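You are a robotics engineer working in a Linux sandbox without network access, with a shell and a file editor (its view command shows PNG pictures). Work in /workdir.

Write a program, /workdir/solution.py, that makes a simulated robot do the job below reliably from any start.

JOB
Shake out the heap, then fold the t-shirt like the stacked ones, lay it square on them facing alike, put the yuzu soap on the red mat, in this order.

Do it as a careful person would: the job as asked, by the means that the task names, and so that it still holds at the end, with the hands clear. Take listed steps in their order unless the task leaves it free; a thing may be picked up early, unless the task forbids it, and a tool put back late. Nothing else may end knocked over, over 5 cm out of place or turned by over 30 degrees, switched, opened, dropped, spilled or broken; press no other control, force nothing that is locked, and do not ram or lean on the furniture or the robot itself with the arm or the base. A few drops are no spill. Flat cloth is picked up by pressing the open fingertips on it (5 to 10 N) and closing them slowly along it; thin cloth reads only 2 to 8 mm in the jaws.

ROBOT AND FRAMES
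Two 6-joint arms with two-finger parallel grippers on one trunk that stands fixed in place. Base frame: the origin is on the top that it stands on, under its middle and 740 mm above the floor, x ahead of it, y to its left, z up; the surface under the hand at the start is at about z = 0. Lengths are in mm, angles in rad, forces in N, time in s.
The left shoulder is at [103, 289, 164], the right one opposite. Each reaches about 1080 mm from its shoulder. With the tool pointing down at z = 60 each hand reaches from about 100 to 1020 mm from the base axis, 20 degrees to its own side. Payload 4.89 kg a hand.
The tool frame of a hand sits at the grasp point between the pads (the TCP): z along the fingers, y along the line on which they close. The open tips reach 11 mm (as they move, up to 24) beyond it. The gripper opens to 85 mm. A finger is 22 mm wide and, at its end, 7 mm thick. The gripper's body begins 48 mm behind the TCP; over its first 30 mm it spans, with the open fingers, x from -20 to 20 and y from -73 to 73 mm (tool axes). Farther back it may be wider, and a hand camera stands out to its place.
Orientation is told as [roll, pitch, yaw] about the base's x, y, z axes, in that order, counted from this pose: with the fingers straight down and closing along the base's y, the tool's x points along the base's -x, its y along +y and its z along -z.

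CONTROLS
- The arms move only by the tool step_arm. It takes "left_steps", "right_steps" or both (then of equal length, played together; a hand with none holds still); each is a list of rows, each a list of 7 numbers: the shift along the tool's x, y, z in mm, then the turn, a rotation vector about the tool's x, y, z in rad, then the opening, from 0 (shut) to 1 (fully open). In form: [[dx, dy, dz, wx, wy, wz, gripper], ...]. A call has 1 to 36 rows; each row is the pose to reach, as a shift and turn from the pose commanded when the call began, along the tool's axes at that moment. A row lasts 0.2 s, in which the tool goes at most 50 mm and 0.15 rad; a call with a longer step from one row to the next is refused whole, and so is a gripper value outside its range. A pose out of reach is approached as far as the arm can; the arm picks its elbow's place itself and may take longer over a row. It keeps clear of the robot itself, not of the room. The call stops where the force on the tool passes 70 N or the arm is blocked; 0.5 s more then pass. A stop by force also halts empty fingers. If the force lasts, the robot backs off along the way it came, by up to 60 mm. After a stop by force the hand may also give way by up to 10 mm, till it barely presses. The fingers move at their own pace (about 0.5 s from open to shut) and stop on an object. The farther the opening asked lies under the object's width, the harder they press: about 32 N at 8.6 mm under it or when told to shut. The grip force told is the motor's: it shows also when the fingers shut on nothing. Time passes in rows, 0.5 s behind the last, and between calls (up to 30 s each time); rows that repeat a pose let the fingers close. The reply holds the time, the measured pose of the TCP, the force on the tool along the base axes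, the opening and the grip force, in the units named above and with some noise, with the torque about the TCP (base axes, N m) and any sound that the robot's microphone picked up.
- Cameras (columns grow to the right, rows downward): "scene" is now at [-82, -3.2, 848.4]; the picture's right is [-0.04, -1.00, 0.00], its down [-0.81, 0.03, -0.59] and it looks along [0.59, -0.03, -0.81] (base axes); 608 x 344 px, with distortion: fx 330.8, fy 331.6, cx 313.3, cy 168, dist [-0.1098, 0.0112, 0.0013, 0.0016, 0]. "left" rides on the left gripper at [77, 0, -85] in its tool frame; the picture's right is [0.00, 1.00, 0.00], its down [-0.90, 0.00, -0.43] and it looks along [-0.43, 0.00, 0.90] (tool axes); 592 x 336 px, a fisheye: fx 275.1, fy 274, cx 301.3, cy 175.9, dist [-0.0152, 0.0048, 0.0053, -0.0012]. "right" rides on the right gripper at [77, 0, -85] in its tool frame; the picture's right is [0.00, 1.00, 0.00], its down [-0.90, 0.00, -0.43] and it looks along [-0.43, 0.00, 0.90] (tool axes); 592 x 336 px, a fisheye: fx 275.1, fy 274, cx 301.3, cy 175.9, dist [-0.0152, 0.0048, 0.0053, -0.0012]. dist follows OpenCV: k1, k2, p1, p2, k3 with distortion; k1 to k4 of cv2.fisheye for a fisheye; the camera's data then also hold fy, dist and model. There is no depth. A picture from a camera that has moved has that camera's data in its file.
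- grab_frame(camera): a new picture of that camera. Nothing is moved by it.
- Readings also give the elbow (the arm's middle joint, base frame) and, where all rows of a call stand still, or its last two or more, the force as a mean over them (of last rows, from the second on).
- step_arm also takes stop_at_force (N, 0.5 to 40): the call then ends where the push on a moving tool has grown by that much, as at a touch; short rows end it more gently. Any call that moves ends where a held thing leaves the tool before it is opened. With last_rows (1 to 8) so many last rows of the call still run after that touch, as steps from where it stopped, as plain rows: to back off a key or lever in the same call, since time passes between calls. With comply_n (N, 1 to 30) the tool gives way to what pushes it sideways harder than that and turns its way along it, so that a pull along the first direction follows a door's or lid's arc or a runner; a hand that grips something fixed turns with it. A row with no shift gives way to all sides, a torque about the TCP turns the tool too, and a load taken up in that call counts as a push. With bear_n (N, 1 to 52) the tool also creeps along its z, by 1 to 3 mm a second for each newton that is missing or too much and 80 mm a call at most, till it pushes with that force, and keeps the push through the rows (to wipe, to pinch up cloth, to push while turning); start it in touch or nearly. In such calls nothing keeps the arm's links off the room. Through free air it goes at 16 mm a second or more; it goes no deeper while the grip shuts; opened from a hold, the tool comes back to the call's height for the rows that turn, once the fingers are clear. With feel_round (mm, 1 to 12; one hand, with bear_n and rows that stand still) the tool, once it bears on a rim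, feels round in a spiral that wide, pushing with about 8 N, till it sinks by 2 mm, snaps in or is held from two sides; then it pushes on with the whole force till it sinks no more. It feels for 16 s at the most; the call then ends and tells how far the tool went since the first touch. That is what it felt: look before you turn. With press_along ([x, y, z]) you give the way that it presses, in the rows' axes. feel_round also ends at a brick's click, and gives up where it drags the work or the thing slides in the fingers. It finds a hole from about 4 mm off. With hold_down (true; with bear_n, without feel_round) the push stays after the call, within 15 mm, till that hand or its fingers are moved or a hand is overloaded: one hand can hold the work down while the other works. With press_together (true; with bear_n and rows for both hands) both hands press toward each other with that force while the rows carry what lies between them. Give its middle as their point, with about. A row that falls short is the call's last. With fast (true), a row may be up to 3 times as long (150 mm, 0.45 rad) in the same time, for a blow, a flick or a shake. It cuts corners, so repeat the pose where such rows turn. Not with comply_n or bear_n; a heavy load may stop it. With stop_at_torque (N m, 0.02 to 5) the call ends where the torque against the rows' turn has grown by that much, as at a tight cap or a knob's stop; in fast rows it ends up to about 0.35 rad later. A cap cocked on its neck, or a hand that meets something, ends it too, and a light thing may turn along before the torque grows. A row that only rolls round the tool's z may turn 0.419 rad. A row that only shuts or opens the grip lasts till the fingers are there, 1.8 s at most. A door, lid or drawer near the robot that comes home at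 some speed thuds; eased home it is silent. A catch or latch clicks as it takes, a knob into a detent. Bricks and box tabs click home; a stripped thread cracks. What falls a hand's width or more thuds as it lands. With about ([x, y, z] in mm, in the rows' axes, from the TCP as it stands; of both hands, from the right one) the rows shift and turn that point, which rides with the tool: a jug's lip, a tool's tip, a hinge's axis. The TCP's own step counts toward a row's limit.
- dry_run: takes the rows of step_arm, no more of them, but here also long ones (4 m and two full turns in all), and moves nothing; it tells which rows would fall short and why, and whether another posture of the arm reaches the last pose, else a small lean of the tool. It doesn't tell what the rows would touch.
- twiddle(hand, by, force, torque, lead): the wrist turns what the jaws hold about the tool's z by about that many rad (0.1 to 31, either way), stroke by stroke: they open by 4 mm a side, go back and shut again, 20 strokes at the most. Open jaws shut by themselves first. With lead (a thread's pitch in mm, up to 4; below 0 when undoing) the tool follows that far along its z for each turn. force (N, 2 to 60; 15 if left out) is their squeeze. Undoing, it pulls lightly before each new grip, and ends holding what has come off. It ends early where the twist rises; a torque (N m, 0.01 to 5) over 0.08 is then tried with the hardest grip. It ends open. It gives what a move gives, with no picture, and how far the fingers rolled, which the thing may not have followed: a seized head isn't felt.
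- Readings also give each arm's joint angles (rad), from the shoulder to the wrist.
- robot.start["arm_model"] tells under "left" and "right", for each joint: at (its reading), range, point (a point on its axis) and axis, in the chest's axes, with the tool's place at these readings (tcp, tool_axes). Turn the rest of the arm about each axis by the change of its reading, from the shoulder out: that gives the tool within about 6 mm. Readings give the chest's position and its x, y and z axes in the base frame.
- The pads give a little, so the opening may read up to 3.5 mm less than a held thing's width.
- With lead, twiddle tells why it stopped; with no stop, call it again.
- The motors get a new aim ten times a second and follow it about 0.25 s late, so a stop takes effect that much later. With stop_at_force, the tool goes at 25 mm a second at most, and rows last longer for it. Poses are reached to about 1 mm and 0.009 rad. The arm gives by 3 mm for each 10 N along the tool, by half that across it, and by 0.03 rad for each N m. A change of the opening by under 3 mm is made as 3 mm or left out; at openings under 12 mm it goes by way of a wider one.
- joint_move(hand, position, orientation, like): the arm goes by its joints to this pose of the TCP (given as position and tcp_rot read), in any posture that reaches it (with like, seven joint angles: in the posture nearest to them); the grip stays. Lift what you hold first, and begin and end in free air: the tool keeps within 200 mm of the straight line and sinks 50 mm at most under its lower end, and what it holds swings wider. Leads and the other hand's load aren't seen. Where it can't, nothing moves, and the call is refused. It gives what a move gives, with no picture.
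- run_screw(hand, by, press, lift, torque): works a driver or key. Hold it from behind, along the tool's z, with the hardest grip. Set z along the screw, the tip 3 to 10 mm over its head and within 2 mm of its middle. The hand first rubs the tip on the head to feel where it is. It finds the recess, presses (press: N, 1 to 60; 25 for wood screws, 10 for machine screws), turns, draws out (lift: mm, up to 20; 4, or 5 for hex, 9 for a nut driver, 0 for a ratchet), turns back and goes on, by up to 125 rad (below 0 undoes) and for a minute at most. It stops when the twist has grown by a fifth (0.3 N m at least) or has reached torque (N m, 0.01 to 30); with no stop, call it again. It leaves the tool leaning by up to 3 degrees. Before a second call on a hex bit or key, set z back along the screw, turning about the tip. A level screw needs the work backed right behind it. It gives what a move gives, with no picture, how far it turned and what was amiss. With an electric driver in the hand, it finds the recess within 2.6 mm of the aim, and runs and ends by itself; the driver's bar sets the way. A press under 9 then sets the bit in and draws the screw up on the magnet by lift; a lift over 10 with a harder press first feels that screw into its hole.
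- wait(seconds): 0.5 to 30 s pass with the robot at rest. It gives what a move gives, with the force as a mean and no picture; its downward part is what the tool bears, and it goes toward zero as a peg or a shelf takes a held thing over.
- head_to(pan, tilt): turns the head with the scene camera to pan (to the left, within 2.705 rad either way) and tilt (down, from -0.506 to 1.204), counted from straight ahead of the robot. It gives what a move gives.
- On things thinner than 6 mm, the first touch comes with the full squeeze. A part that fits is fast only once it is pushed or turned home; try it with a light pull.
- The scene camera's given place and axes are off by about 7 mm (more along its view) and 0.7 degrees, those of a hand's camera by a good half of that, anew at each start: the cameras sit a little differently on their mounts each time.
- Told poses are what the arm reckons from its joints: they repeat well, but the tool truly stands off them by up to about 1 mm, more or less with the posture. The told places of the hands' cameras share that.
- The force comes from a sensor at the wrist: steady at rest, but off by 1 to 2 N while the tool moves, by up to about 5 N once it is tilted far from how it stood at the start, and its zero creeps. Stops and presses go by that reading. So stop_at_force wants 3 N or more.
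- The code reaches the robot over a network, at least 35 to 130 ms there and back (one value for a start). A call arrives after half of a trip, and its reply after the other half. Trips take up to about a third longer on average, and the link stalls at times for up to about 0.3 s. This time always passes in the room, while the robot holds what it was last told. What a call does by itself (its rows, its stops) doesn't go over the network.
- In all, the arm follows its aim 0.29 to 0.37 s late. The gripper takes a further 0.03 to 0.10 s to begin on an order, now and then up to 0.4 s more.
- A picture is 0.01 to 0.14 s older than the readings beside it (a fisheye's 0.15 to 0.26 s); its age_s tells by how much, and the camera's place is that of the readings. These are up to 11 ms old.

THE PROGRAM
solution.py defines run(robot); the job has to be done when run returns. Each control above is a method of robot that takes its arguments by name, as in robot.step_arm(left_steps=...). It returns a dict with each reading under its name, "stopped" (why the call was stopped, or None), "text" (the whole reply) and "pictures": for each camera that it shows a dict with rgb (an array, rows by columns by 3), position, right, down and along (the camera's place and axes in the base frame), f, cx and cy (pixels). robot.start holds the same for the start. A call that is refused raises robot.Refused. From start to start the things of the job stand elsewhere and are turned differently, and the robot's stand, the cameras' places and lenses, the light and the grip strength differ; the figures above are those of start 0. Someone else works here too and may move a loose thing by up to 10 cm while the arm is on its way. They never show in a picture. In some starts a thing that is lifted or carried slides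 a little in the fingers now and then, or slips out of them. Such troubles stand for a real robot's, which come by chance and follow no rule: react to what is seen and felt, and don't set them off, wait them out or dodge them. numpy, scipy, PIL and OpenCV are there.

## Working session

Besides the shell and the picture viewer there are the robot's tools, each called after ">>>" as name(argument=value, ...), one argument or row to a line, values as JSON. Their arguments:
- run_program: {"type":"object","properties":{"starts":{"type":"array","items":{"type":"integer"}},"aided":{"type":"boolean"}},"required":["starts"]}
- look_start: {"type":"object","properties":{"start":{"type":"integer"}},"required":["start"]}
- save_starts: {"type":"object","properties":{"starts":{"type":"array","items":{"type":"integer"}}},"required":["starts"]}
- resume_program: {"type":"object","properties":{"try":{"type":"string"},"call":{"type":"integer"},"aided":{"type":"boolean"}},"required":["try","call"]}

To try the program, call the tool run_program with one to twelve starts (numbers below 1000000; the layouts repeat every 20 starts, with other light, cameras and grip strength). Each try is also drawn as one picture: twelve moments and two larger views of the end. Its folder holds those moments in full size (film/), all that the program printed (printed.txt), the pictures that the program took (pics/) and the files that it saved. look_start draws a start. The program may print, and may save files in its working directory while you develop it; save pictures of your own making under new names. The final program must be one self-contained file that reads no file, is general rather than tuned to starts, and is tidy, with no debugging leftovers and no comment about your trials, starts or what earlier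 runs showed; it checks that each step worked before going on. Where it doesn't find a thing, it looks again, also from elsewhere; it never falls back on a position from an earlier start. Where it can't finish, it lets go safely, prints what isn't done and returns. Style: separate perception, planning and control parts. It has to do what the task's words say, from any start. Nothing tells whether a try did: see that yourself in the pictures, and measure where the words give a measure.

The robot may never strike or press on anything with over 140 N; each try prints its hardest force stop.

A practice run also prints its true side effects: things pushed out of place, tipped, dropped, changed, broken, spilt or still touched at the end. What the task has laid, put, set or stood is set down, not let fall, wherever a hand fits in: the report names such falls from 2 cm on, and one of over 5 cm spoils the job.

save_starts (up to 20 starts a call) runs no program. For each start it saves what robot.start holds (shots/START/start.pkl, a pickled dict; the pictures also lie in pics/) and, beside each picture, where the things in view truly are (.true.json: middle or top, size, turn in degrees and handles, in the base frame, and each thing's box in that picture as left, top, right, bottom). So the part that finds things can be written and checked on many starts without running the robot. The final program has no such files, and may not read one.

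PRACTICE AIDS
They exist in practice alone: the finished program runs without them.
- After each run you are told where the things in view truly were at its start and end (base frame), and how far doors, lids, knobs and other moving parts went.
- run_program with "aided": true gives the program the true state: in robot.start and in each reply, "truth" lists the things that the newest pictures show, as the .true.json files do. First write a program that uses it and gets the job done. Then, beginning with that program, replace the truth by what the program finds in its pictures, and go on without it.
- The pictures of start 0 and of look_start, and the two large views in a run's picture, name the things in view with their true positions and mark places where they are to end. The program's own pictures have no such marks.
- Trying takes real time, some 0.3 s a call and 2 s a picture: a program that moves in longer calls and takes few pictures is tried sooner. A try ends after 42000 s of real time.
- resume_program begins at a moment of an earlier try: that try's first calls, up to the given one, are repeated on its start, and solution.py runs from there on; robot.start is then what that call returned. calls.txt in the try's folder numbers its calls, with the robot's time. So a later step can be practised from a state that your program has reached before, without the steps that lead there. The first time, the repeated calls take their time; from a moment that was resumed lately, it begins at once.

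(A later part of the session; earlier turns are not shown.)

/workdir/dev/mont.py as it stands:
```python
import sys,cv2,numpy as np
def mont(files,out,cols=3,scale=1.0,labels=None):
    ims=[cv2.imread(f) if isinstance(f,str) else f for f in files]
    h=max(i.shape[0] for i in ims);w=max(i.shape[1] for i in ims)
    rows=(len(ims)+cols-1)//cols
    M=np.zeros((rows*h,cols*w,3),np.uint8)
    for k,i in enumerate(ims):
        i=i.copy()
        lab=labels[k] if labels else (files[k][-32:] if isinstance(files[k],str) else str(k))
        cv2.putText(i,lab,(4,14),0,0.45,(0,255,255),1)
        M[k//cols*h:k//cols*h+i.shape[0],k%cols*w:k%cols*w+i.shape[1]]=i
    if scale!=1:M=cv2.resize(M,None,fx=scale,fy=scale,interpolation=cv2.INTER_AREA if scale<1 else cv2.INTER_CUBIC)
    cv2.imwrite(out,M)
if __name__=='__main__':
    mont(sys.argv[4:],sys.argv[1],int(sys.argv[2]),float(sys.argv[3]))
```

```bash
cd /workdir/dev; cat mock.py pv.py caps.py kin.py
```

```text
"""cheap stand-in for the robot: ideal arms + single layer PBD cloth"""
import sys,pickle,json,time,os,numpy as np,cv2,scipy.sparse as sp
sys.path.insert(0,'/workdir/dev')
from scipy.spatial.transform import Rotation as Rot
from scipy.spatial import Delaunay
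import kin,caps
from lib0 import project as proj,rpy,R0,ext
HALF=np.array([(-235,0),(-235,175),(48,175),(50,222),(140,268),(207,150),(235,60),(222,0)],float)
POLY=np.vstack([HALF,HALF[-2:0:-1]*[1,-1]])
class Refused(Exception):pass
class Cloth:
    def __init__(s):
        b=[]
        for p,q in zip(POLY,np.roll(POLY,-1,0)):
            n=max(1,int(round(np.linalg.norm(q-p)/24)));b+=[p+(q-p)*i/n for i in range(n)]
        P32=POLY.astype(np.float32)
        for i,x in enumerate(np.arange(-214,235,21)):
            for y in np.arange(-288+12*(i%2),290,24):
                if cv2.pointPolygonTest(P32,(float(x),float(y)),True)>13:b.append((x,y))
        s.uv=np.array(b);T=Delaunay(s.uv).simplices
        s.T=T=np.array([t for t in T if cv2.pointPolygonTest(P32,tuple(map(float,s.uv[t].mean(0))),True)>1])
        E={}
        for t in T:
            for k in range(3):E.setdefault(tuple(sorted((t[k],t[(k+1)%3]))),[]).append(t[(k+2)%3])
        e=list(E);bend=[v for v in E.values() if len(v)==2]
        s.e=np.array(e+bend);s.k=np.r_[np.full(len(e),.27),np.full(len(bend),.0012)]
        m=len(s.e);s.D=sp.csr_matrix((np.r_[np.ones(m),-np.ones(m)],(np.r_[np.arange(m),np.arange(m)],np.r_[s.e[:,0],s.e[:,1]])));s.Dt=s.D.T.tocsr()
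        s.L=np.linalg.norm(s.D@s.uv,axis=1);s.x=np.c_[s.uv,np.zeros(len(s.uv))];s.v=s.x*0;s.stamp=np.zeros(len(s.x));s.t=0
        s.key=[np.linalg.norm(s.uv-p,axis=1).argmin() for p in[(-235,175),(-235,-175),(140,-268),(140,268),(222,0)]]
    def step(s,dur,pins,floor):
        if not pins and np.abs(s.v).max()<4:return
        n=int(dur/0.00125);dt=dur/n;x,v=s.x,s.v;fl=floor(x);st=[x[i].copy() for i,_ in pins]
        for it in range(n):
            v[:,2]-=9810*dt;v*=1-2.5*dt;y=x+v*dt
            for _ in range(2):
                d=s.D@y;l=np.sqrt((d*d).sum(1))+1e-9;y-=s.Dt@(d*(s.k*(1-s.L/l))[:,None])
                for (i,p),a in zip(pins,st):y[i]=a+(p-a)*(it+1)/n
            pen=np.maximum(fl-y[:,2],0);y[:,2]+=np.minimum(pen,.3);sl=y[:,:2]-x[:,:2]
            y[:,:2]-=sl*np.minimum(1,.7*np.minimum(pen,.02)/(np.sqrt((sl*sl).sum(1))+1e-9))[:,None]
            v=(y-x)/dt;x=y
        s.x,s.v=x,v;s.t+=dur;s.stamp[x[:,2]>fl+8]=s.t
class Robot:
    Refused=Refused
    def __init__(s,n,out=None,state='heap',slip=0.,miss=0.,seed=0):
        s.rng=np.random.default_rng(n+1000*seed);s.out=out;s.k=0;s.t=0;s.slip=slip;s.miss=miss;s.log=[]
        st=pickle.load(open(f'/workdir/shots/{n%20}/start.pkl','rb'));s.st=st;T={}
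        for c in['scene','left','right']:
            for t in json.load(open(f'/workdir/shots/{n%20}/pics/000_{c}.true.json'))['things']:T[t['name']]=t
        s.soap=np.array(T['yuzu soap']['centre']);s.soapR=Rot.from_euler('z',T['yuzu soap']['yaw'],degrees=True).as_matrix();s.soapheld=None
        a=np.radians(T['red mat']['yaw']);s.U=np.array([[np.cos(a),np.sin(a)],[-np.sin(a),np.cos(a)]]);s.mat=np.array(T['red mat']['top'][:2])
        s.P={h:np.array(st[h+'_position']) for h in('left','right')};s.R={h:rpy(*st[h+'_tcp_rot']) for h in s.P};s.g={h:1. for h in s.P};s.hold={h:None for h in s.P}
        s.q={h:kin.ik(h,s.P[h],s.R[h],kin.q0(h))[0] for h in s.P};s.head=list(st['head pan, tilt']);s.F={h:np.zeros(3) for h in s.P}
        s.c=c=Cloth();ctr=np.array(T['blue t-shirt']['centre'][:2])
        if state=='heap':
            c.x=c.x@Rot.from_euler('z',s.rng.uniform(0,6.3)).as_matrix().T+[*ctr,0];i=np.array([s.rng.integers(len(c.x))]);p=c.x[i].copy()
            for k in range(30):c.step(.1,[(i,p+(np.r_[ctr,650]-p)*min(1,k/15))],lambda x:0*x[:,0])
            for k in range(26):c.step(.1,[(i,np.array([[*(ctr+25*np.array([np.cos(k*.7),np.sin(k*.7)])),650-k*25]]))],lambda x:0*x[:,0])
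            for k in range(8):c.step(.1,[],lambda x:0*x[:,0])
            c.x[:,:2]+=ctr-c.x[:,:2].mean(0)
        else:
            cx,cy,deg,up=state;c.x=(c.x*[1,1 if up else -1,1])@Rot.from_euler('z',deg,degrees=True).as_matrix().T+[cx,cy,0]
        c.v*=0
        s.start=s.read();s.start['arm_model']=kin.AM;s.start['pictures']={k:s.render(k) for k in('scene','left','right')}
    def rect(s,u,v,a,b):return np.array([s.mat+np.array([u+i*a/2,v+j*b/2])@s.U for i,j in[(1,1),(1,-1),(-1,-1),(-1,1)]])
    def floor(s,x):
        q=(x[:,:2]-s.mat)@s.U.T
        return np.where((abs(q[:,0]+178)<110)&(abs(q[:,1])<122),46.,0.)
    def read(s,stopped=None,note=''):
        r={'stopped':stopped,'text':note+'time_s','time_s':round(s.t,1),'pictures':{},'chest position':[0,0,164.],'head pan, tilt':s.head}
        for h in s.P:
            w=85*s.g[h]
            if s.hold[h] is not None:w=max(w,5.)
            if s.soapheld and s.soapheld[0]==h:w=37.
            q=s.q[h];r.update({h+'_position':s.P[h].tolist(),h+'_tcp_rot':Rot.from_matrix(s.R[h]@R0).as_euler('xyz').tolist(),h+'_gripper_width':w,h+'_grip_force':30. if s.g[h]<.05 else 0.,h+'_ft_force':s.F[h].tolist(),h+'_joint angles':[q[0],q[1],0,*q[2:]]})
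        K=np.round(s.c.x[s.c.key]).tolist()
        r['truth']=[{'name':'blue t-shirt','centre':s.c.x.mean(0).tolist(),'own_corners':K[:4],'neck':K[4],'lies_open':0},{'name':'yuzu soap','centre':s.soap.tolist(),'yaw':np.degrees(np.arctan2(s.soapR[1,0],s.soapR[0,0]))},{'name':'red mat','top':[*s.mat,6],'yaw':np.degrees(np.arctan2(s.U[0,1],s.U[0,0]))}]
        return r
    def tension(s):
        if any(v is None for v in s.hold.values()):return 0
        a,b=s.hold['left'][0],s.hold['right'][0]
        return max(0,np.linalg.norm(s.P['left']-s.P['right'])-np.linalg.norm(s.c.uv[a].mean(0)-s.c.uv[b].mean(0)))*.8
    def sim(s,dur):
        s.t+=dur;pins=[(v[0],s.P[h]+v[1]@s.R[h].T) for h,v in s.hold.items() if v is not None]
        s.c.step(dur,pins,s.floor)
        if s.soapheld:h,p,R=s.soapheld;s.soap=s.P[h]+s.R[h]@p;s.soapR=s.R[h]@R
    def poses(s,k):
        out={}
        for h in s.P:
            if k.get(h+'_steps'):out[h]=[(s.P[h]+s.R[h]@np.array(r[:3]),s.R[h]@Rot.from_rotvec(r[3:6]).as_matrix(),r[6]) for r in k[h+'_steps']]
        return out
    def dry_run(s,**k):
        W=s.poses(k);cur={h:(s.P[h],s.R[h]) for h in s.P};q=dict(s.q);s.t+=.1
        for i in range(len(next(iter(W.values())))):
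            n=4;new=dict(cur)
            for j in range(1,n+1):
                for h in W:
                    P,R=cur[h];new[h]=(P+(W[h][i][0]-P)*j/n,R@Rot.from_rotvec(Rot.from_matrix(R.T@W[h][i][1]).as_rotvec()*j/n).as_matrix())
                    q[h],e,a=kin.ik(h,*new[h],q[h])
                    if e>3 or a>.03:return{'text':h+' hand would fall short'}
                if caps.clear(new)<0:return{'text':'hand would fall short'}
            cur=new
        return{'text':'ok'}
    def step_arm(s,fast=False,stop_at_force=None,bear_n=None,**k):
        W=s.poses(k);n=len(next(iter(W.values())));m=3 if fast else 1;stop=None;note=''
        if not 1<=n<=36 or any(len(w)!=n for w in W.values()) or (fast and bear_n):raise Refused('rows')
        for h,w in W.items():
            last=(s.P[h],s.R[h])
            for p,R,g in w:
                if np.linalg.norm(p-last[0])>50*m or Rot.from_matrix(last[1].T@R).magnitude()>.15*m or not 0<=g<=1:raise Refused('row steps farther than a row can')
                last=(p,R)
        worst=99
        for i in range(n):
            sub=max(1,int(max(np.linalg.norm(W[h][i][0]-s.P[h]) for h in W)/5)) if stop_at_force else 1;A=dict(s.P)
            for j in range(1,sub+1):
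                for h in W:
                    p,R,g=W[h][i];p=A[h]+(p-A[h])*j/sub;low=ext(85*g)*-R[2,2]+s.floor(p[None])[0]
                    if s.soapheld and s.soapheld[0]==h:low=max(low,s.P[h][2]-s.soap[2]+12+(6 if np.linalg.norm(p[:2]-s.mat)<60 else 0))
                    if bear_n:p=np.r_[p[:2],low]
                    s.F[h]=np.array([0,0,max(0,low-p[2])*3.3])
                    if s.F[h][2]>40:s.log.append(f'PRESS {h} {s.F[h][2]:.0f} t={s.t:.0f}')
                    if stop_at_force and s.F[h][2]>0:stop='force'
                    s.q[h],e,a=kin.ik(h,p,R,s.q[h])
                    if e>4 or a>.05:s.log.append(f'SHORT {h} {np.round(p)} {e:.0f} t={s.t:.0f}');p,R=kin.fk(h,s.q[h])[:2];note='short '
                    s.P[h],s.R[h]=p,R;tip=p+R[:,2]*20
                    if g<.1<=s.g[h] and s.rng.random()>=s.miss:
                        d=(s.c.x-tip)@R;i_=np.where((abs(d[:,0])<17)&(abs(d[:,1])<20)&(abs(d[:,2])<45))[0]
                        if len(i_):s.hold[h]=(i_,((s.c.x[i_]-p)@R)*[1,.7,0]+[0,0,20])
                    if g*85<38<=s.g[h]*85 and np.linalg.norm((s.soap-p)[:2])<20 and p[2]<s.soap[2]+32:s.soapheld=(h,R.T@(s.soap-p)*[1,0,1],R.T@s.soapR)
                    if g*85>38 and s.soapheld and s.soapheld[0]==h:s.soapheld=None;s.soap[2]=12+(6 if np.linalg.norm(p[:2]-s.mat)<60 else 0)
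                    if g>.15:s.hold[h]=None
                    s.g[h]=g
                    if s.hold[h] is not None and p[2]>100 and s.rng.random()<s.slip:s.hold[h]=None;stop='a held thing left the tool';s.log.append(f'slip t={s.t:.0f}')
                f=s.tension()
                if f>0:u=(s.P['left']-s.P['right']);u/=np.linalg.norm(u);s.F['left']=-f*u;s.F['right']=f*u
                if f>25:s.log.append(f'TENSION {f:.0f} t={s.t:.0f}')
                if stop_at_force and f>stop_at_force:stop='force'
                s.sim(.2)
                if stop:break
            c=caps.clear({h:(s.P[h],s.R[h]) for h in s.P})
            if c<worst:worst=c;where={h:np.round(s.P[h]).tolist() for h in s.P}
            if stop:break
        if worst<3:s.log.append(f'CLEARANCE {worst:.0f} {where} t={s.t:.0f}')
        s.sim(.3);s.sim(.3);return s.read(stop,note)
    def wait(s,seconds):s.sim(seconds);return s.read()
    def head_to(s,pan,tilt):s.head=[pan,tilt];s.sim(1.);return s.read()
    def grab_frame(s,camera):
        s.t+=.1;return{'pictures':{camera:s.render(camera)},'truth':s.read()['truth']}
    def render(s,cam):
        c={k:v for k,v in s.st['pictures'][cam].items() if k!='rgb'}
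        if cam=='scene':
            M=Rot.from_euler('yz',[s.head[1],s.head[0]]).as_matrix();c.update(right=-M[:,1],down=-M[:,2],along=M[:,0])
        else:
            R=s.R[cam];c.update(position=s.P[cam]+R@[77,0,-85],right=R[:,1],down=R@[-.903,0,-.43],along=R@[-.43,0,.903])
        H,W=s.st['pictures'][cam]['rgb'].shape[:2];im=np.full((H,W,3),(45,14,10),np.uint8)
        def poly(P,col,n=1):
            P=np.asarray(P,float)
            if n>1:P=np.vstack([p+(q-p)*np.arange(n)[:,None]/n for p,q in zip(P,np.roll(P,-1,0))])
            uv=proj(c,P);uv=uv[uv[:,0]!=-99] if n>1 else uv
            if len(uv)>2 and (n>1 or (uv!=-99).all()):cv2.fillPoly(im,[np.round(uv*8).astype(np.int32)],col,cv2.LINE_8,3)
        z=lambda P,h:np.c_[P,np.full(len(P),h)]
        if cam=='scene' or c['position'][2]>300:
            im2=im.copy();gx,gy=np.meshgrid(np.arange(-100,770,3.),np.arange(-750,590,3.));uv=proj(c,np.dstack([gx,gy,0*gx])).reshape(-1,2).round().astype(int);ok=(uv[:,0]>=0)&(uv[:,0]<W)&(uv[:,1]>=0)&(uv[:,1]<H)
            m=np.zeros((H,W),np.uint8);m[uv[ok,1],uv[ok,0]]=1;im[cv2.morphologyEx(m,cv2.MORPH_CLOSE,np.ones((5,5)))>0]=(160,118,80)
        else:im[:]=(160,118,80)
        poly(z(s.rect(-123,0,360,310),10),(48,34,28),20);poly(z(s.rect(0,0,90,120),6),(215,62,50),10)
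        poly(z(s.rect(-178,0,215,244),42),(82,120,155),20)
        th=np.linspace(0,6.28,24);poly(z(s.mat+(np.c_[np.cos(th),np.sin(th)]*45+[-178,-35])@s.U,46),(250,240,212))
        B=np.array([[i*29,j*19,k*12] for i in(1,-1) for j in(1,-1) for k in(1,-1)])@s.soapR.T+s.soap;uv=proj(c,B)
        if (uv!=-99).all():cv2.fillConvexPoly(im,cv2.convexHull(np.round(uv*8).astype(np.int32)),(235,175,50),8,3);poly(np.array([[23,13,12],[23,-13,12],[-23,-13,12],[-23,13,12]])@s.soapR.T+s.soap,(250,240,212))
        C=s.c;X=C.x[C.T];N=np.cross(X[:,1]-X[:,0],X[:,2]-X[:,0]);N/=np.linalg.norm(N,axis=1)[:,None]+1e-9;ctr=X.mean(1)
        front=(N*(c['position']-ctr)).sum(1)>0;pr=np.linalg.norm(C.uv[C.T].mean(1)-[83,0],axis=1)<45;UV=proj(c,X)
        for i in np.argsort(np.maximum(ctr[:,2]-s.floor(ctr),8)+C.stamp[C.T].mean(1)*1e-3):
            if (UV[i]!=-99).all():cv2.fillConvexPoly(im,np.round(UV[i]*8).astype(np.int32),tuple((np.array((250,240,212) if front[i] and pr[i] else (82,120,155))*(.65+.35*abs(N[i,2]))).tolist()),8,3)
        for h in s.P:
            a=caps.aik(h,s.P[h],s.R[h])
            for k,(p,q,r) in enumerate(a['caps'] if a else []):
                if h==cam and k>5:continue
                for t in np.linspace(0,1,16):
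                    m=p+(q-p)*t;uv=proj(c,m);d=np.linalg.norm(m-c['position'])
                    if uv[0]!=-99:cv2.circle(im,tuple(uv.astype(int).tolist()),int(r/d*c['f']),(150,195,210) if k in(1,3,5) else (60,55,52),-1)
        if cam!='scene':
            for k in(1,-1):
                y=k*(s.g[cam]*42.5+3.5);e=ext(85*s.g[cam])
                uv=proj(c,s.P[cam]+np.array([[i*11,y+j*3.5,zz] for i in(1,-1) for j in(1,-1) for zz in(e,-40)])@s.R[cam].T);cv2.fillConvexPoly(im,cv2.convexHull(uv[uv[:,0]!=-99].astype(np.int32)),(55,50,45))
        im=np.clip(cv2.GaussianBlur(im,(0,0),.7)+s.rng.normal(0,2,im.shape),0,255).astype(np.uint8);c['rgb']=im
        if s.out and cam=='scene':s.k+=1;cv2.imwrite(f'{s.out}/{s.k:03d}_{cam}.png',im[...,::-1])
        return c
def go(n,file='/workdir/solution.py',**k):
    import runpy,shutil
    out=f'/workdir/dev/mockout/{n}';shutil.rmtree(out,ignore_errors=True);os.makedirs(out);os.chdir(out)
    r=Robot(n,out,**k);t=time.time()
    try:runpy.run_path(file)['run'](r)
    finally:
        r.render('scene');print('mock',n,'sim %.0f real %.0f'%(r.t,time.time()-t));L=r.log;print('\n'.join([l for i,l in enumerate(L) if i==0 or l[:5]!=L[i-1][:5] or int(l.split('t=')[1])-int(L[i-1].split('t=')[1])>3][:12]))
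    return r
if __name__=='__main__':
    for n in sys.argv[1:]:go(int(n))
"""pv.py out cols scale [plan] patterns...  montage of pickled pictures"""
import sys,glob,pickle,cv2,numpy as np
sys.path.insert(0,'/workdir/dev')
from mont import mont
exec(open('/workdir/dev/src/a_base.py').read()+open('/workdir/dev/src/b_see.py').read())
def load(f): return pickle.load(open(f,'rb'))
def show(f,plan=None,marks=True):
    d=load(f);p=d['pic'];t=d['truth'].get('blue t-shirt') if d.get('truth') else None
    K=np.array(t['own_corners']+[t['neck']],float) if t and marks else []
    if plan is None:
        im=p['rgb'][...,::-1].copy();uv=project(p,K) if len(K) else []
    else:
        im,ok=plan_view(p,plan,5);im=(im*ok[...,None])[::-1,::-1,::-1].astype(np.uint8).copy()
        uv=(np.array(plan.shape)-1-(K[:,:2]-plan.low)/plan.cell)[:,::-1] if len(K) else []
    for k,q in enumerate(uv):
        if abs(q).max()<900: cv2.circle(im,tuple(np.round(q).astype(int).tolist()),3,[(0,0,255),(0,255,0),(255,0,255),(0,255,255),(255,255,255)][k],1)
    return im
if __name__=='__main__':
    out,cols,scale,*pats=sys.argv[1:];plan=None
    if pats[0].startswith('plan'):
        v=[float(q) for q in pats[0].split(':')[1:]] or [150,-250,800,500,1.5];plan=Grid(v[:2],v[2:4],v[4]);pats=pats[1:]
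    fs=[f for p in pats for f in sorted(glob.glob('/workdir/runs/'+p+'.pkl'),key=lambda f:(len(f.split('/')[-2]),f))]
    mont([show(f,plan) for f in fs],out,int(cols),float(scale),[f.split('_start')[1][:-4] for f in fs])
import numpy as np
from kin import *
BASE={'left':np.array([60,420,164.]),'right':np.array([60,-420,164.])}
def aik(h,P,R):
    """analytic link points (elbow up, standard posture) -> capsules or None"""
    B=BASE[h];w=P-242*R[:,2];d=w-B;r=np.hypot(*d[:2]);s=1 if h=='left' else -1
    if r<135:return None
    a=np.arctan2(d[1],d[0])+s*np.arcsin(127/r);f=np.array([np.cos(a),np.sin(a),0]);l=s*np.array([np.sin(a),-np.cos(a),0])
    k=np.cross(R[:,2],l)*-s
    k=np.cross(l,R[:,2]);k/=np.linalg.norm(k)+1e-9
    if (k@f if abs(R[2,2])>.3 else k[2])<0:k=-k
    w2=w-100*k;w1=w2-127*l;e=w1-B;D=np.linalg.norm(e)
    if D>812 or D<125:return None
    x=(425**2-392**2+D*D)/(2*D);u=e/D;n=np.array([0,0,1.])*(u@f)-f*u[2]
    el=B+u*x+n*np.sqrt(425**2-x*x)
    cam=P+77*R[:,0]-85*R[:,2]
    return dict(D=D,caps=[(B-[0,0,164],B+[0,0,20],66),(B,B+150*l,62),(B+138*l,el+138*l,50),(el+150*l,el,60),(el,w1,42),(w1-15*l,w2,42),(w2-15*k,w,42),(w-15*R[:,2],P-90*R[:,2],42),(P-70*R[:,2]+45*R[:,1],P-70*R[:,2]-45*R[:,1],25),(cam,cam-15*R[:,2],25),(P-60*R[:,2],P,15)])
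def segd(a,b,c,d):
    t=np.linspace(0,1,9)[:,None];p=a+t*(b-a);v=d-c;s=np.clip((p-c)@v/(v@v),0,1)[:,None]
    return np.linalg.norm(p-c-s*v,axis=1).min()
MAST=(np.array([0,0,0.]),np.array([-40,0,850.]),25)
def clear(poses):
    A={h:aik(h,*poses[h]) for h in poses}
    if any(a is None for a in A.values()):return -200
    m=min(min(800-a['D'],a['D']-135) for a in A.values())
    for a in A.values():
        for c in a['caps'][2:]: m=min(m,segd(c[0],c[1],*MAST[:2])-c[2]-MAST[2])
        for c in a['caps'][6:]:
            for d in a['caps'][:3]: m=min(m,segd(c[0],c[1],d[0],d[1])-c[2]-d[2])
    if len(A)==2:
        for c in A['left']['caps']:
            for d in A['right']['caps']:
                m=min(m,segd(d[0],d[1],c[0],c[1])-c[2]-d[2] if np.linalg.norm(d[1]-d[0])<np.linalg.norm(c[1]-c[0]) else segd(c[0],c[1],d[0],d[1])-c[2]-d[2])
    return m
import pickle,numpy as np
from scipy.spatial.transform import Rotation as Rot
S=pickle.load(open('/workdir/shots/0/start.pkl','rb'))
AM=S['arm_model']
J=[0,1,3,4,5,6]
def fk(h,q):
    m=AM[h];R=np.eye(3);t=np.array([0,0,164.]);pts=[];axs=[]
    for k,j in enumerate(J):
        p=R@np.array(m['point'][j])+t;a=R@np.array(m['axis'][j]);a/=np.linalg.norm(a)
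        pts.append(p);axs.append(a)
        Q=Rot.from_rotvec(a*(q[k]-m['at'][j])).as_matrix()
        R=Q@R;t=Q@(t-p)+p
    return R@np.array(m['tcp'])+t,R@np.array(m['tool_axes']).T,np.array(pts),np.array(axs)
def q0(h): return np.array([AM[h]['at'][j] for j in J])
def ik(h,P,R,q):
    lo,hi=np.array([AM[h]['range'][j] for j in J]).T
    q=q.copy()
    for i in range(60):
        p,r,pts,axs=fk(h,q)
        e=np.r_[(P-p)/300,Rot.from_matrix(R@r.T).as_rotvec()]
        if np.linalg.norm(e)<1e-4:break
        Jm=np.vstack([np.cross(axs,p-pts).T/300,axs.T])
        d=Jm.T@np.linalg.solve(Jm@Jm.T+1e-4*np.eye(6),e)
        q=np.clip(q+d*min(1,0.3/np.abs(d).max()),lo,hi)
    return q,np.linalg.norm(P-p),np.linalg.norm(e[3:])
def track(h,poses,verbose=True):
    q=q0(h);P,R,_,_=fk(h,q);out=[]
    for P2,R2 in poses:
        w=Rot.from_matrix(R.T@R2).as_rotvec();n=int(max(np.linalg.norm(P2-P)/50,np.linalg.norm(w)/.15))+1
        worst=0;dq=0
        for i in range(1,n+1):
            qn,ep,er=ik(h,P+(P2-P)*i/n,R@Rot.from_rotvec(w*i/n).as_matrix(),q);worst=max(worst,ep+100*er);dq=max(dq,np.abs(qn-q).max());q=qn
        P,R=P2,R2;pts=fk(h,q)[2]
        if verbose:print(h,np.round(P),'err %.1f dq %.2f'%(worst,dq),np.round(q,2),'elbow',np.round(pts[2]),'w1',np.round(pts[3]),'w2',np.round(pts[4]))
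        out.append((worst,q,pts))
    return out
```

```bash
cd /workdir; ls runs/005_start0 | head -100; ls runs/005_start0/film | head; cat shots/0/pics/*scene*.true.json | head -120
```

```text
calls.txt
d001_soap_left.pkl
d002_stack_right.pkl
d003_soaplow_left.pkl
d004_soapset_left.pkl
d005_heap_scene.pkl
d006_aheap_left.pkl
d007_atrail0_scene.pkl
d008_atrail0_right.pkl
d009_atip0_right.pkl
d010_atrail1_scene.pkl
d011_atrail1_left.pkl
d012_atip1_left.pkl
d013_adiag_hang_scene.pkl
d014_adiag_laid_scene.pkl
d015_adiag_survey_left.pkl
d016_adiag_survey_right.pkl
d017_adiag_survey_scene.pkl
d018_c0hem_hover_left.pkl
d019_c0hem_hover_right.pkl
d020_c0hem_held_left.pkl
d021_c0hem_held_right.pkl
d022_c0hem_hang_scene.pkl
d023_c0hem_laid_scene.pkl
d024_c0hem_survey_left.pkl
d025_c0hem_survey_right.pkl
d026_c0hem_survey_scene.pkl
d027_c1sleeves_hover_left.pkl
d028_c1sleeves_hover_right.pkl
d029_c1sleeves_held_left.pkl
d030_c1sleeves_held_right.pkl
d031_c1sleeves_hang_scene.pkl
d032_c1sleeves_laid_scene.pkl
d033_c1sleeves_survey_left.pkl
d034_c1sleeves_survey_right.pkl
d035_c1sleeves_survey_scene.pkl
d036_c2hem_hover_left.pkl
d037_c2hem_hover_right.pkl
d038_c2hem_held_left.pkl
d039_c2hem_held_right.pkl
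d040_c2hem_hang_scene.pkl
d041_c2hem_laid_scene.pkl
d042_c2hem_survey_left.pkl
d043_c2hem_survey_right.pkl
d044_c2hem_survey_scene.pkl
d045_side0_hover_left.pkl
d046_side0_hover_right.pkl
d047_side0_held_left.pkl
d048_side0_held_right.pkl
d049_side0_over_scene.pkl
d050_side0_survey_left.pkl
d051_side0_survey_right.pkl
d052_side0_survey_scene.pkl
d053_side1_hover_left.pkl
d054_side1_hover_right.pkl
d055_side1_held_left.pkl
d056_side1_held_right.pkl
d057_side1_over_scene.pkl
d058_side1_survey_left.pkl
d059_side1_survey_right.pkl
d060_side1_survey_scene.pkl
d061_half_hover_left.pkl
d062_half_hover_right.pkl
d063_half_held_left.pkl
d064_half_held_right.pkl
d065_half_over_scene.pkl
d066_half_survey_left.pkl
d067_half_survey_right.pkl
d068_half_survey_scene.pkl
d069_packet_hover_right.pkl
d070_packet_held_right.pkl
d071_packet_up_scene.pkl
d072_packet_over_scene.pkl
d073_packet_down_scene.pkl
d074_final_right.pkl
d075_final_scene.pkl
film
film.png
log.txt
pics
printed.txt
solution.py
00_0s.png
01_26s.png
02_48s.png
03_62s.png
04_83s.png
05_94s.png
06_119s.png
07_139s.png
08_157s.png
09_184s.png
{"time_s": 0.0, "things": [{"name": "blue t-shirt", "centre": [463.0, 106.0, 37.0], "corners": [[492.0, 211.0, 12.0], [349.0, 100.0, 5.0], [430.0, 10.0, 2.0], [565.0, 166.0, 10.0]], "top_z": 132.0, "own_corners": [[469.0, 179.0, 3.0], [484.0, 94.0, 20.0], [361.0, 94.0, 1.0], [541.0, 158.0, 1.0]], "lies_open": 0.16, "neck": [412.0, 15.0, 3.0], "box": [233, 150, 299, 217]}, {"name": "yuzu soap", "centre": [684.0, 380.0, 12.0], "size": [58.0, 38.0, 24.0], "yaw": -116.0, "tilt": 0, "foot_top_z": [0.0, 24.0], "box": [179, 122, 201, 139]}, {"name": "red mat", "top": [531.0, -524.0, 6.0], "size": [90.0, 120.0], "yaw": -71.0}]}
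```

View /workdir/start0/pics/000_scene.png

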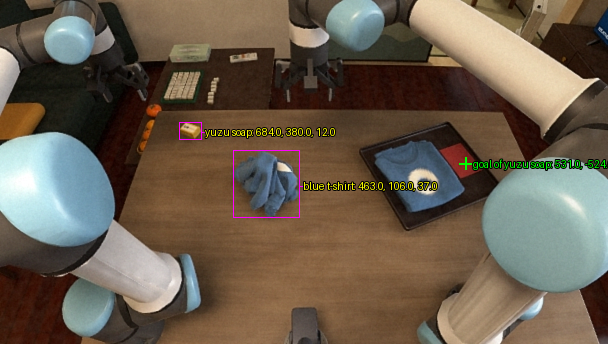

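```bash
cd /workdir/dev; python3 pv.py a.png 4 0.8 plan:130:-250:830:550:1.6 '005_*/*diag_survey_scene'; python3 pv.py b.png 5 0.64 plan:130:-250:830:550:1.6 '005_*/*hem_survey_scene'
```

```text
(no output)
```

View /workdir/dev/a.png

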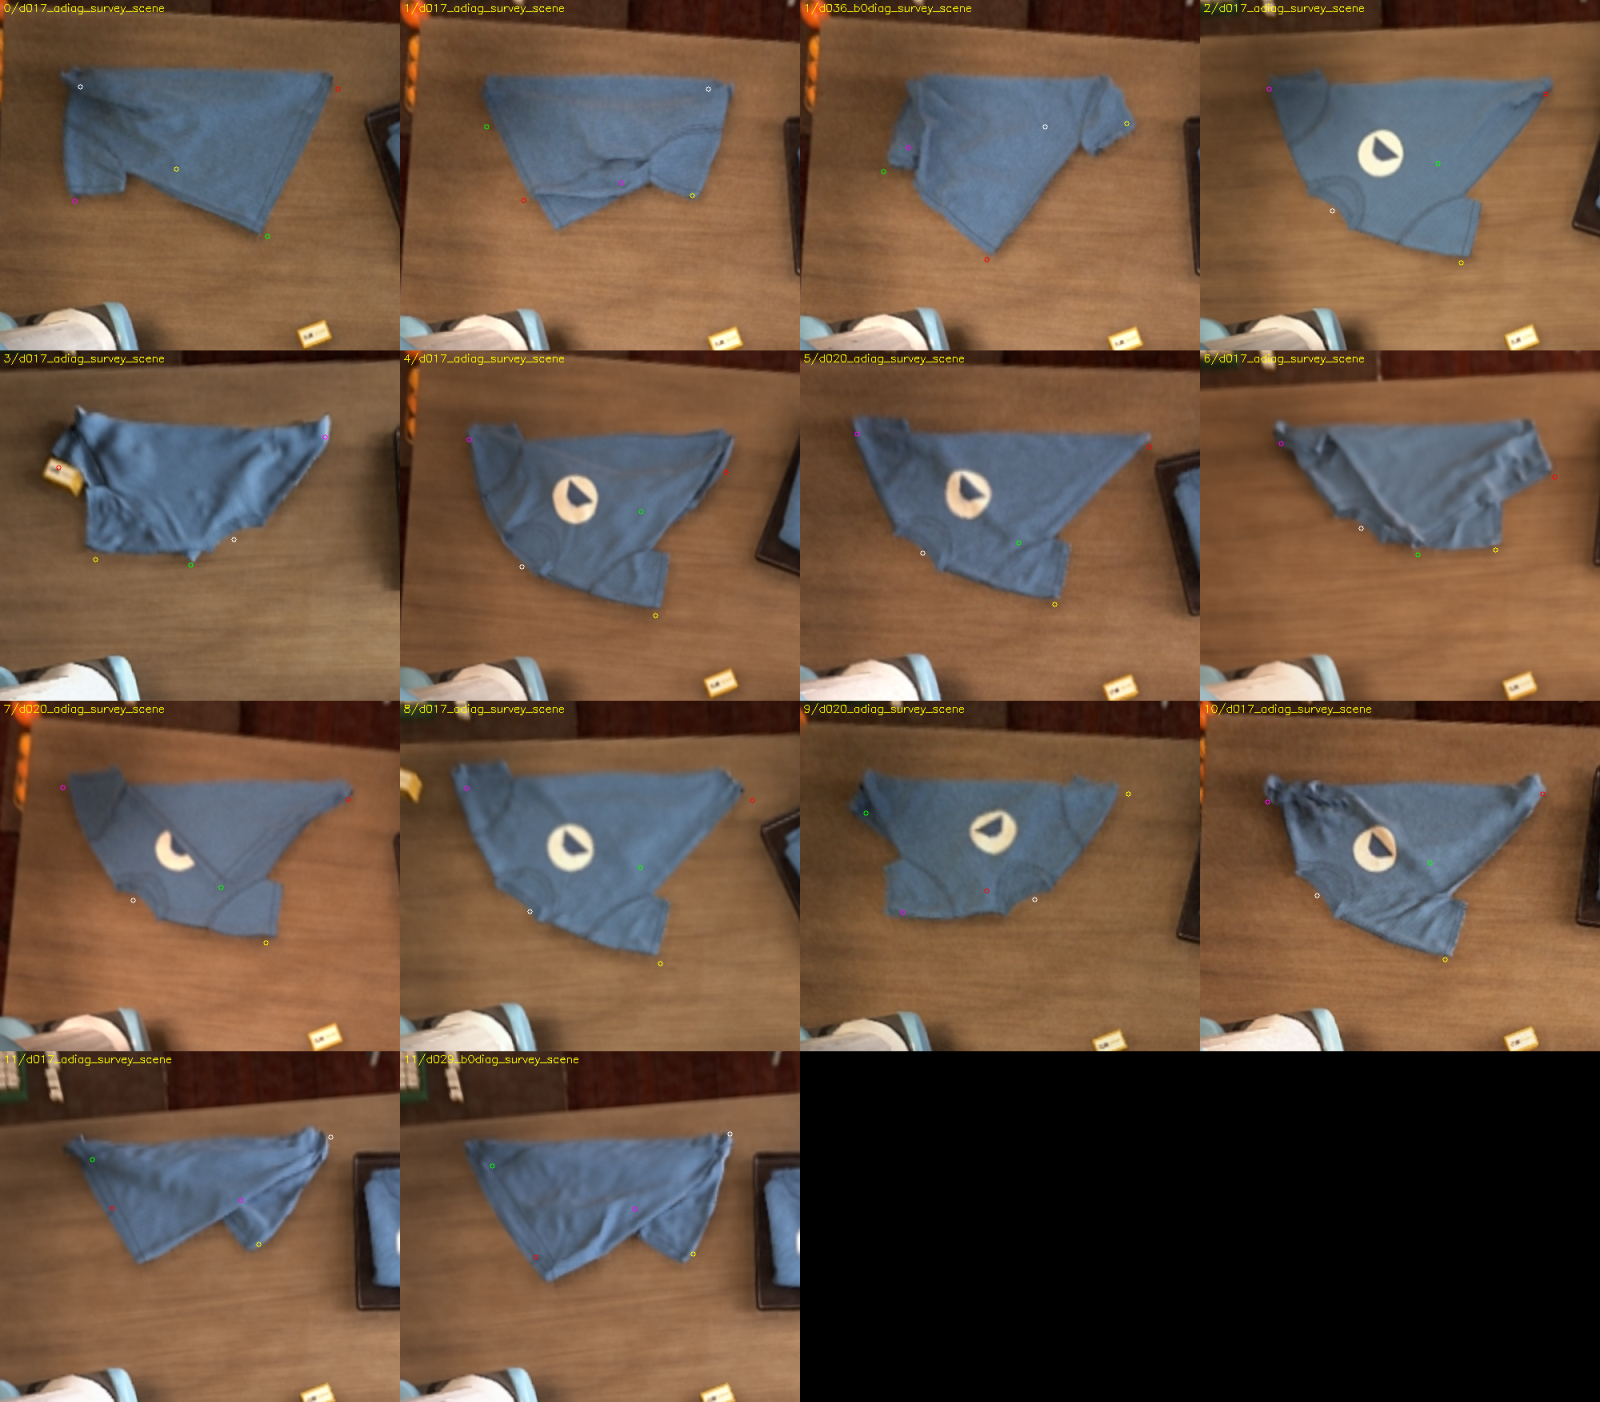

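View /workdir/dev/b.png

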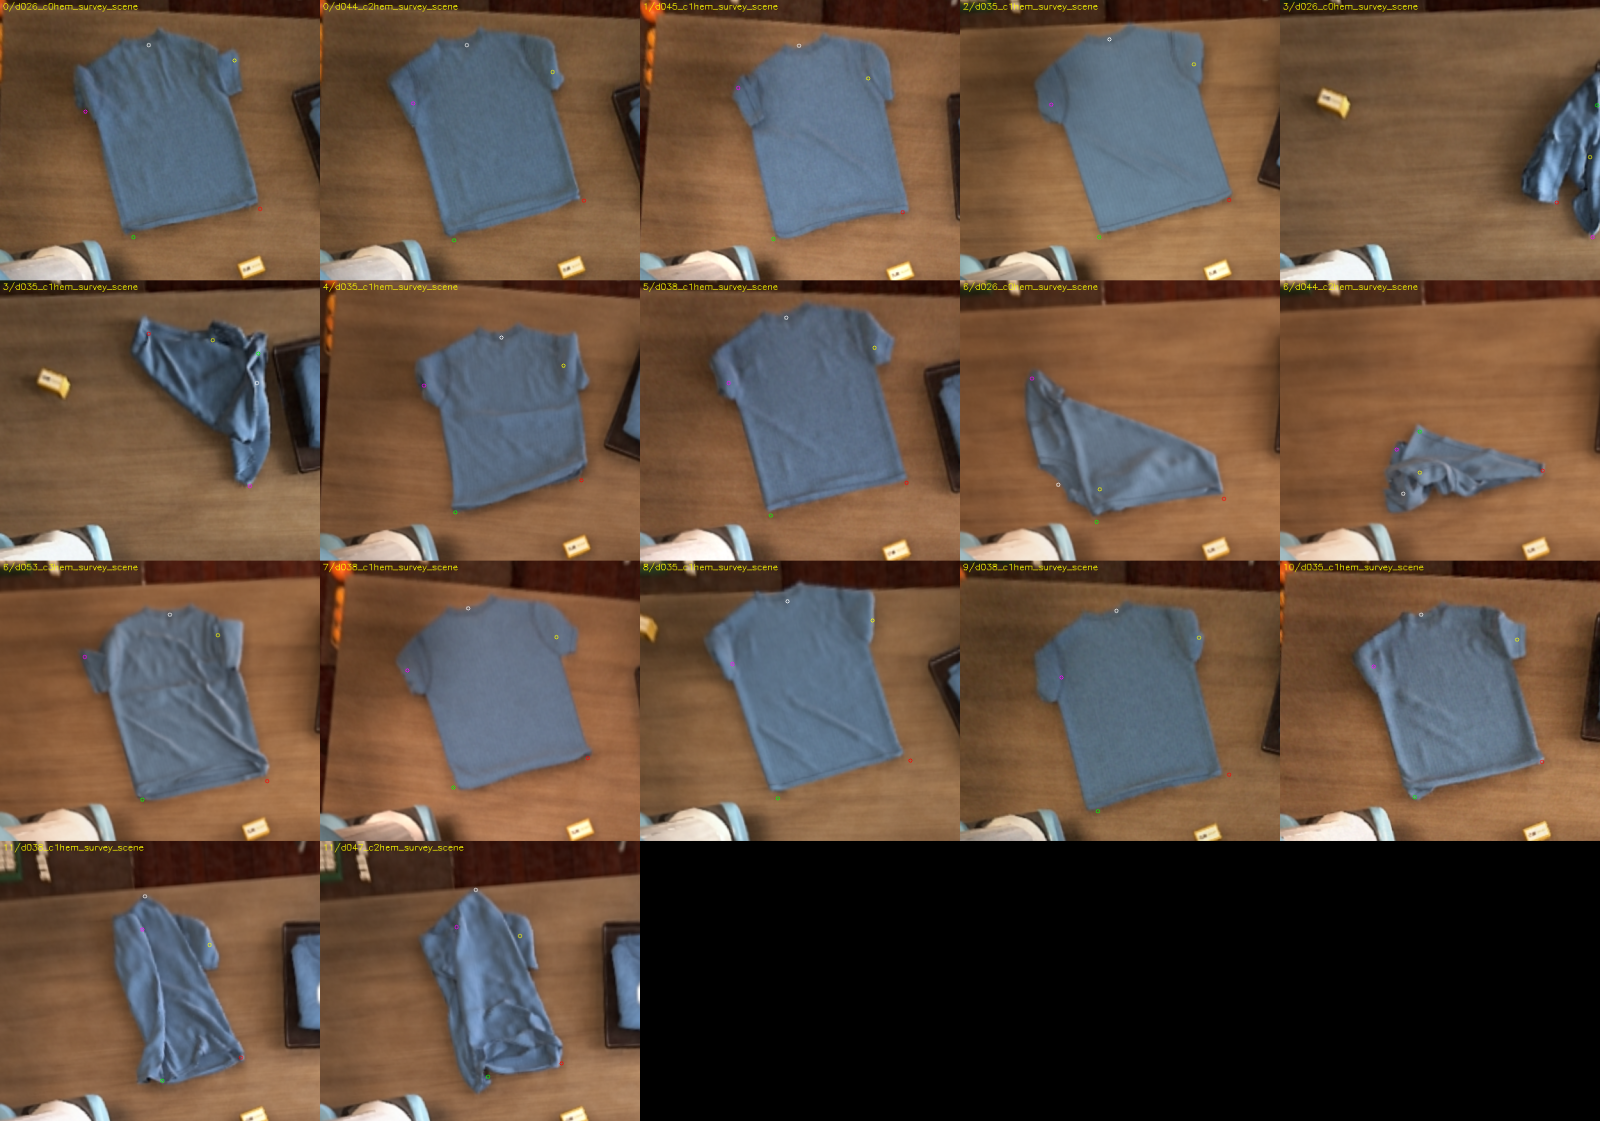

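```bash
cd /workdir/dev; python3 pv.py a.png 5 0.64 plan:130:-250:830:550:1.6 '005_*/*sleeves_survey_scene'; python3 pv.py b.png 6 0.6 plan:180:-170:800:400:1.3 '005_*/*side0_survey_scene' '005_*/*side1_survey_scene' '005_*/*half_survey_scene'
```

```text
(no output)
```

View /workdir/dev/a.png

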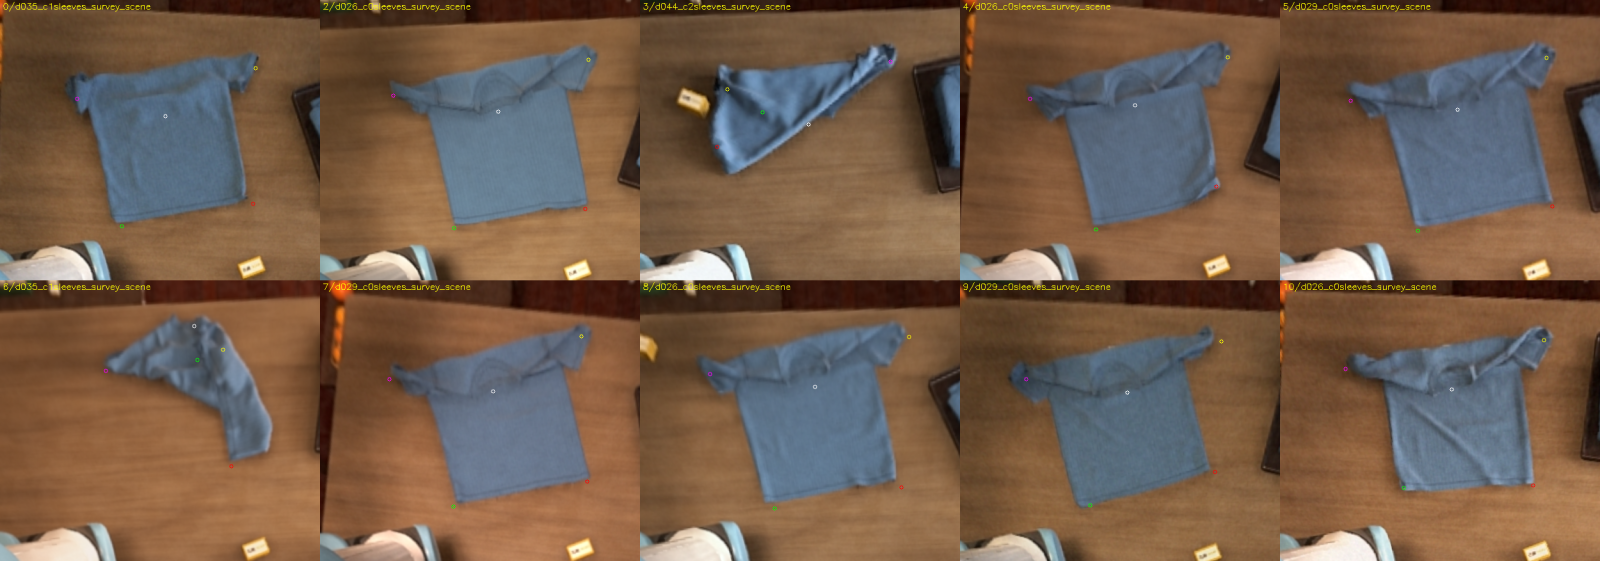

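View /workdir/dev/b.png

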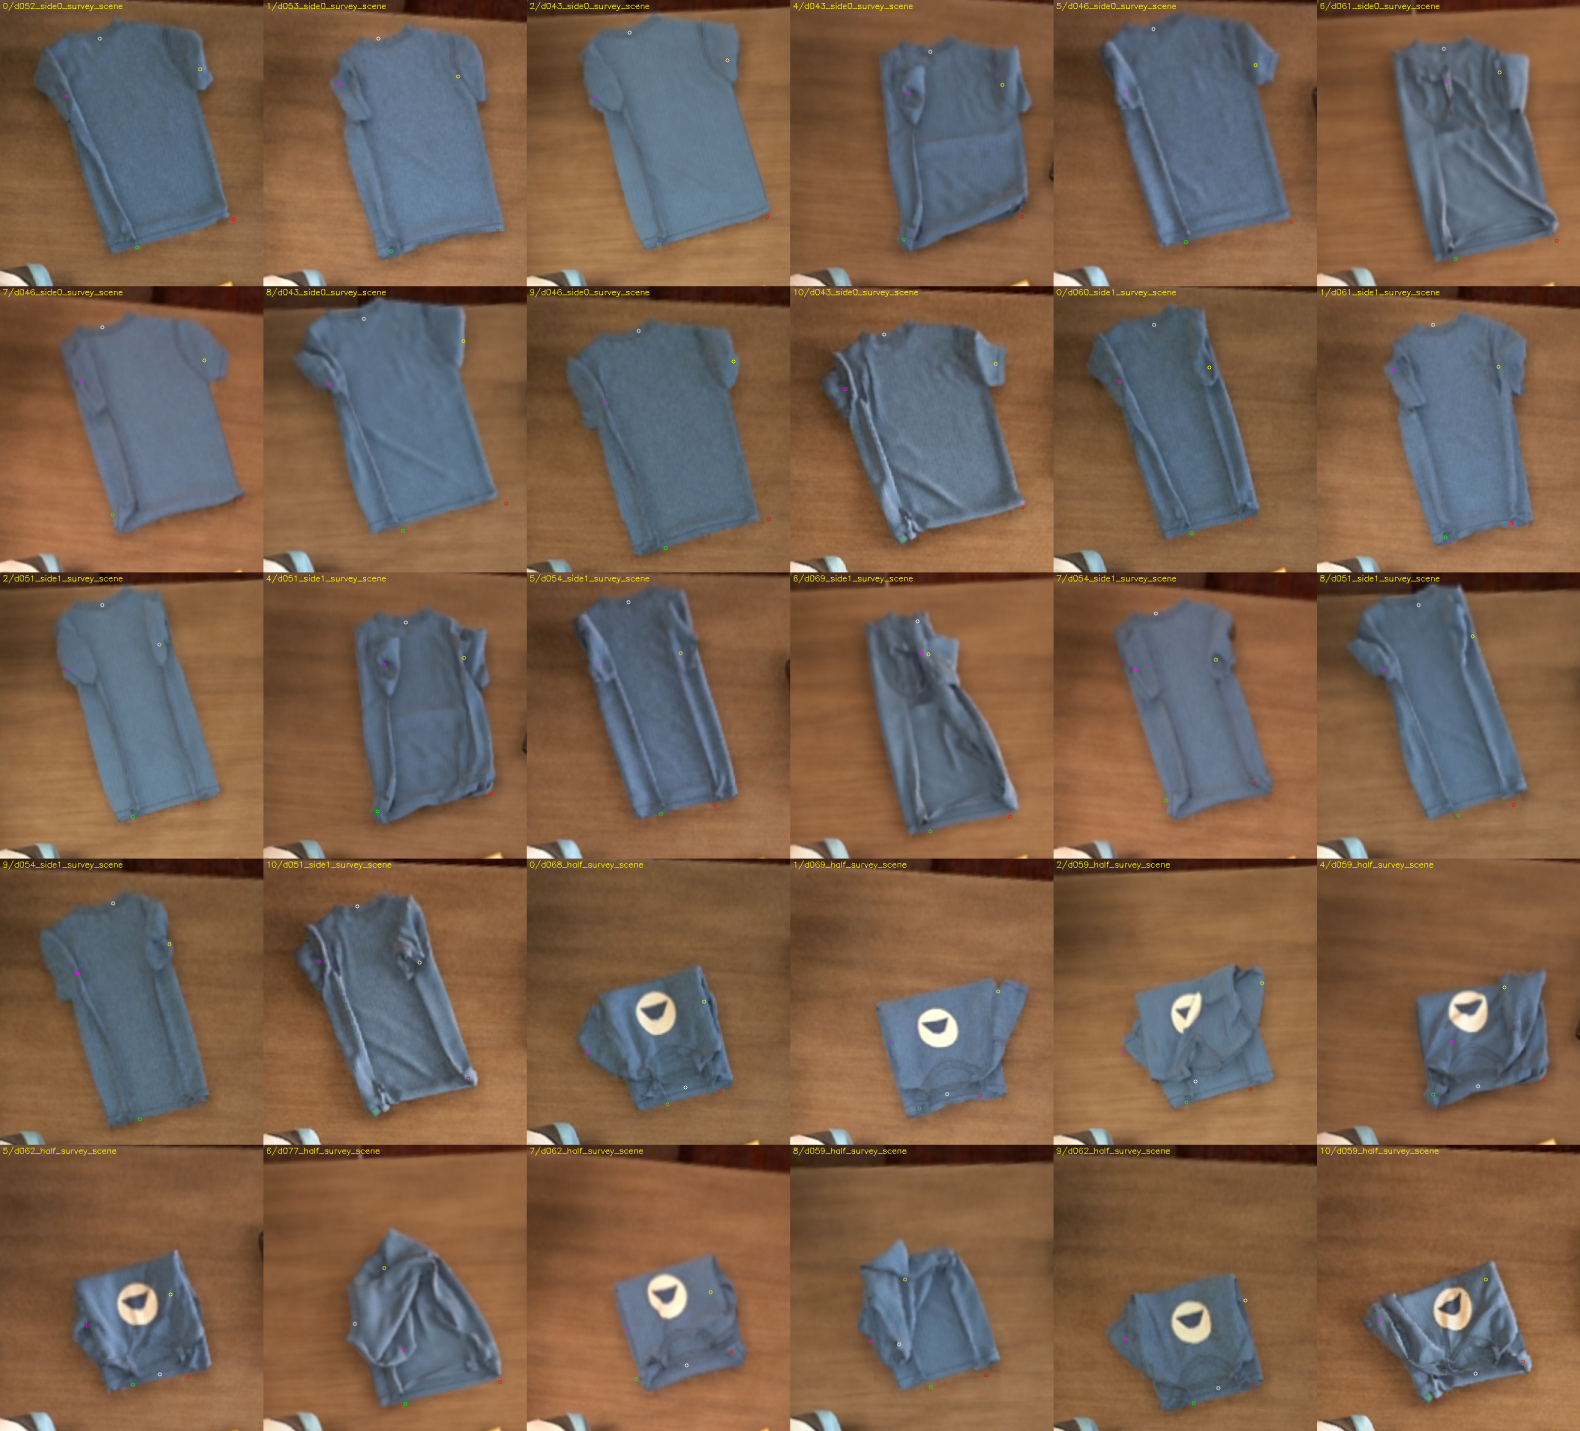

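```bash
cd /workdir/dev; python3 pv.py a.png 3 0.9 '005_start[0-5]/*stack_right' '005_start[0-2]/*soap_left' '005_start[0-2]/*soaplow_left'; python3 pv.py b.png 3 0.9 '005_start[027]/*side0_hover*' '005_start[027]/*side0_held*'
```

```text
(no output)
```

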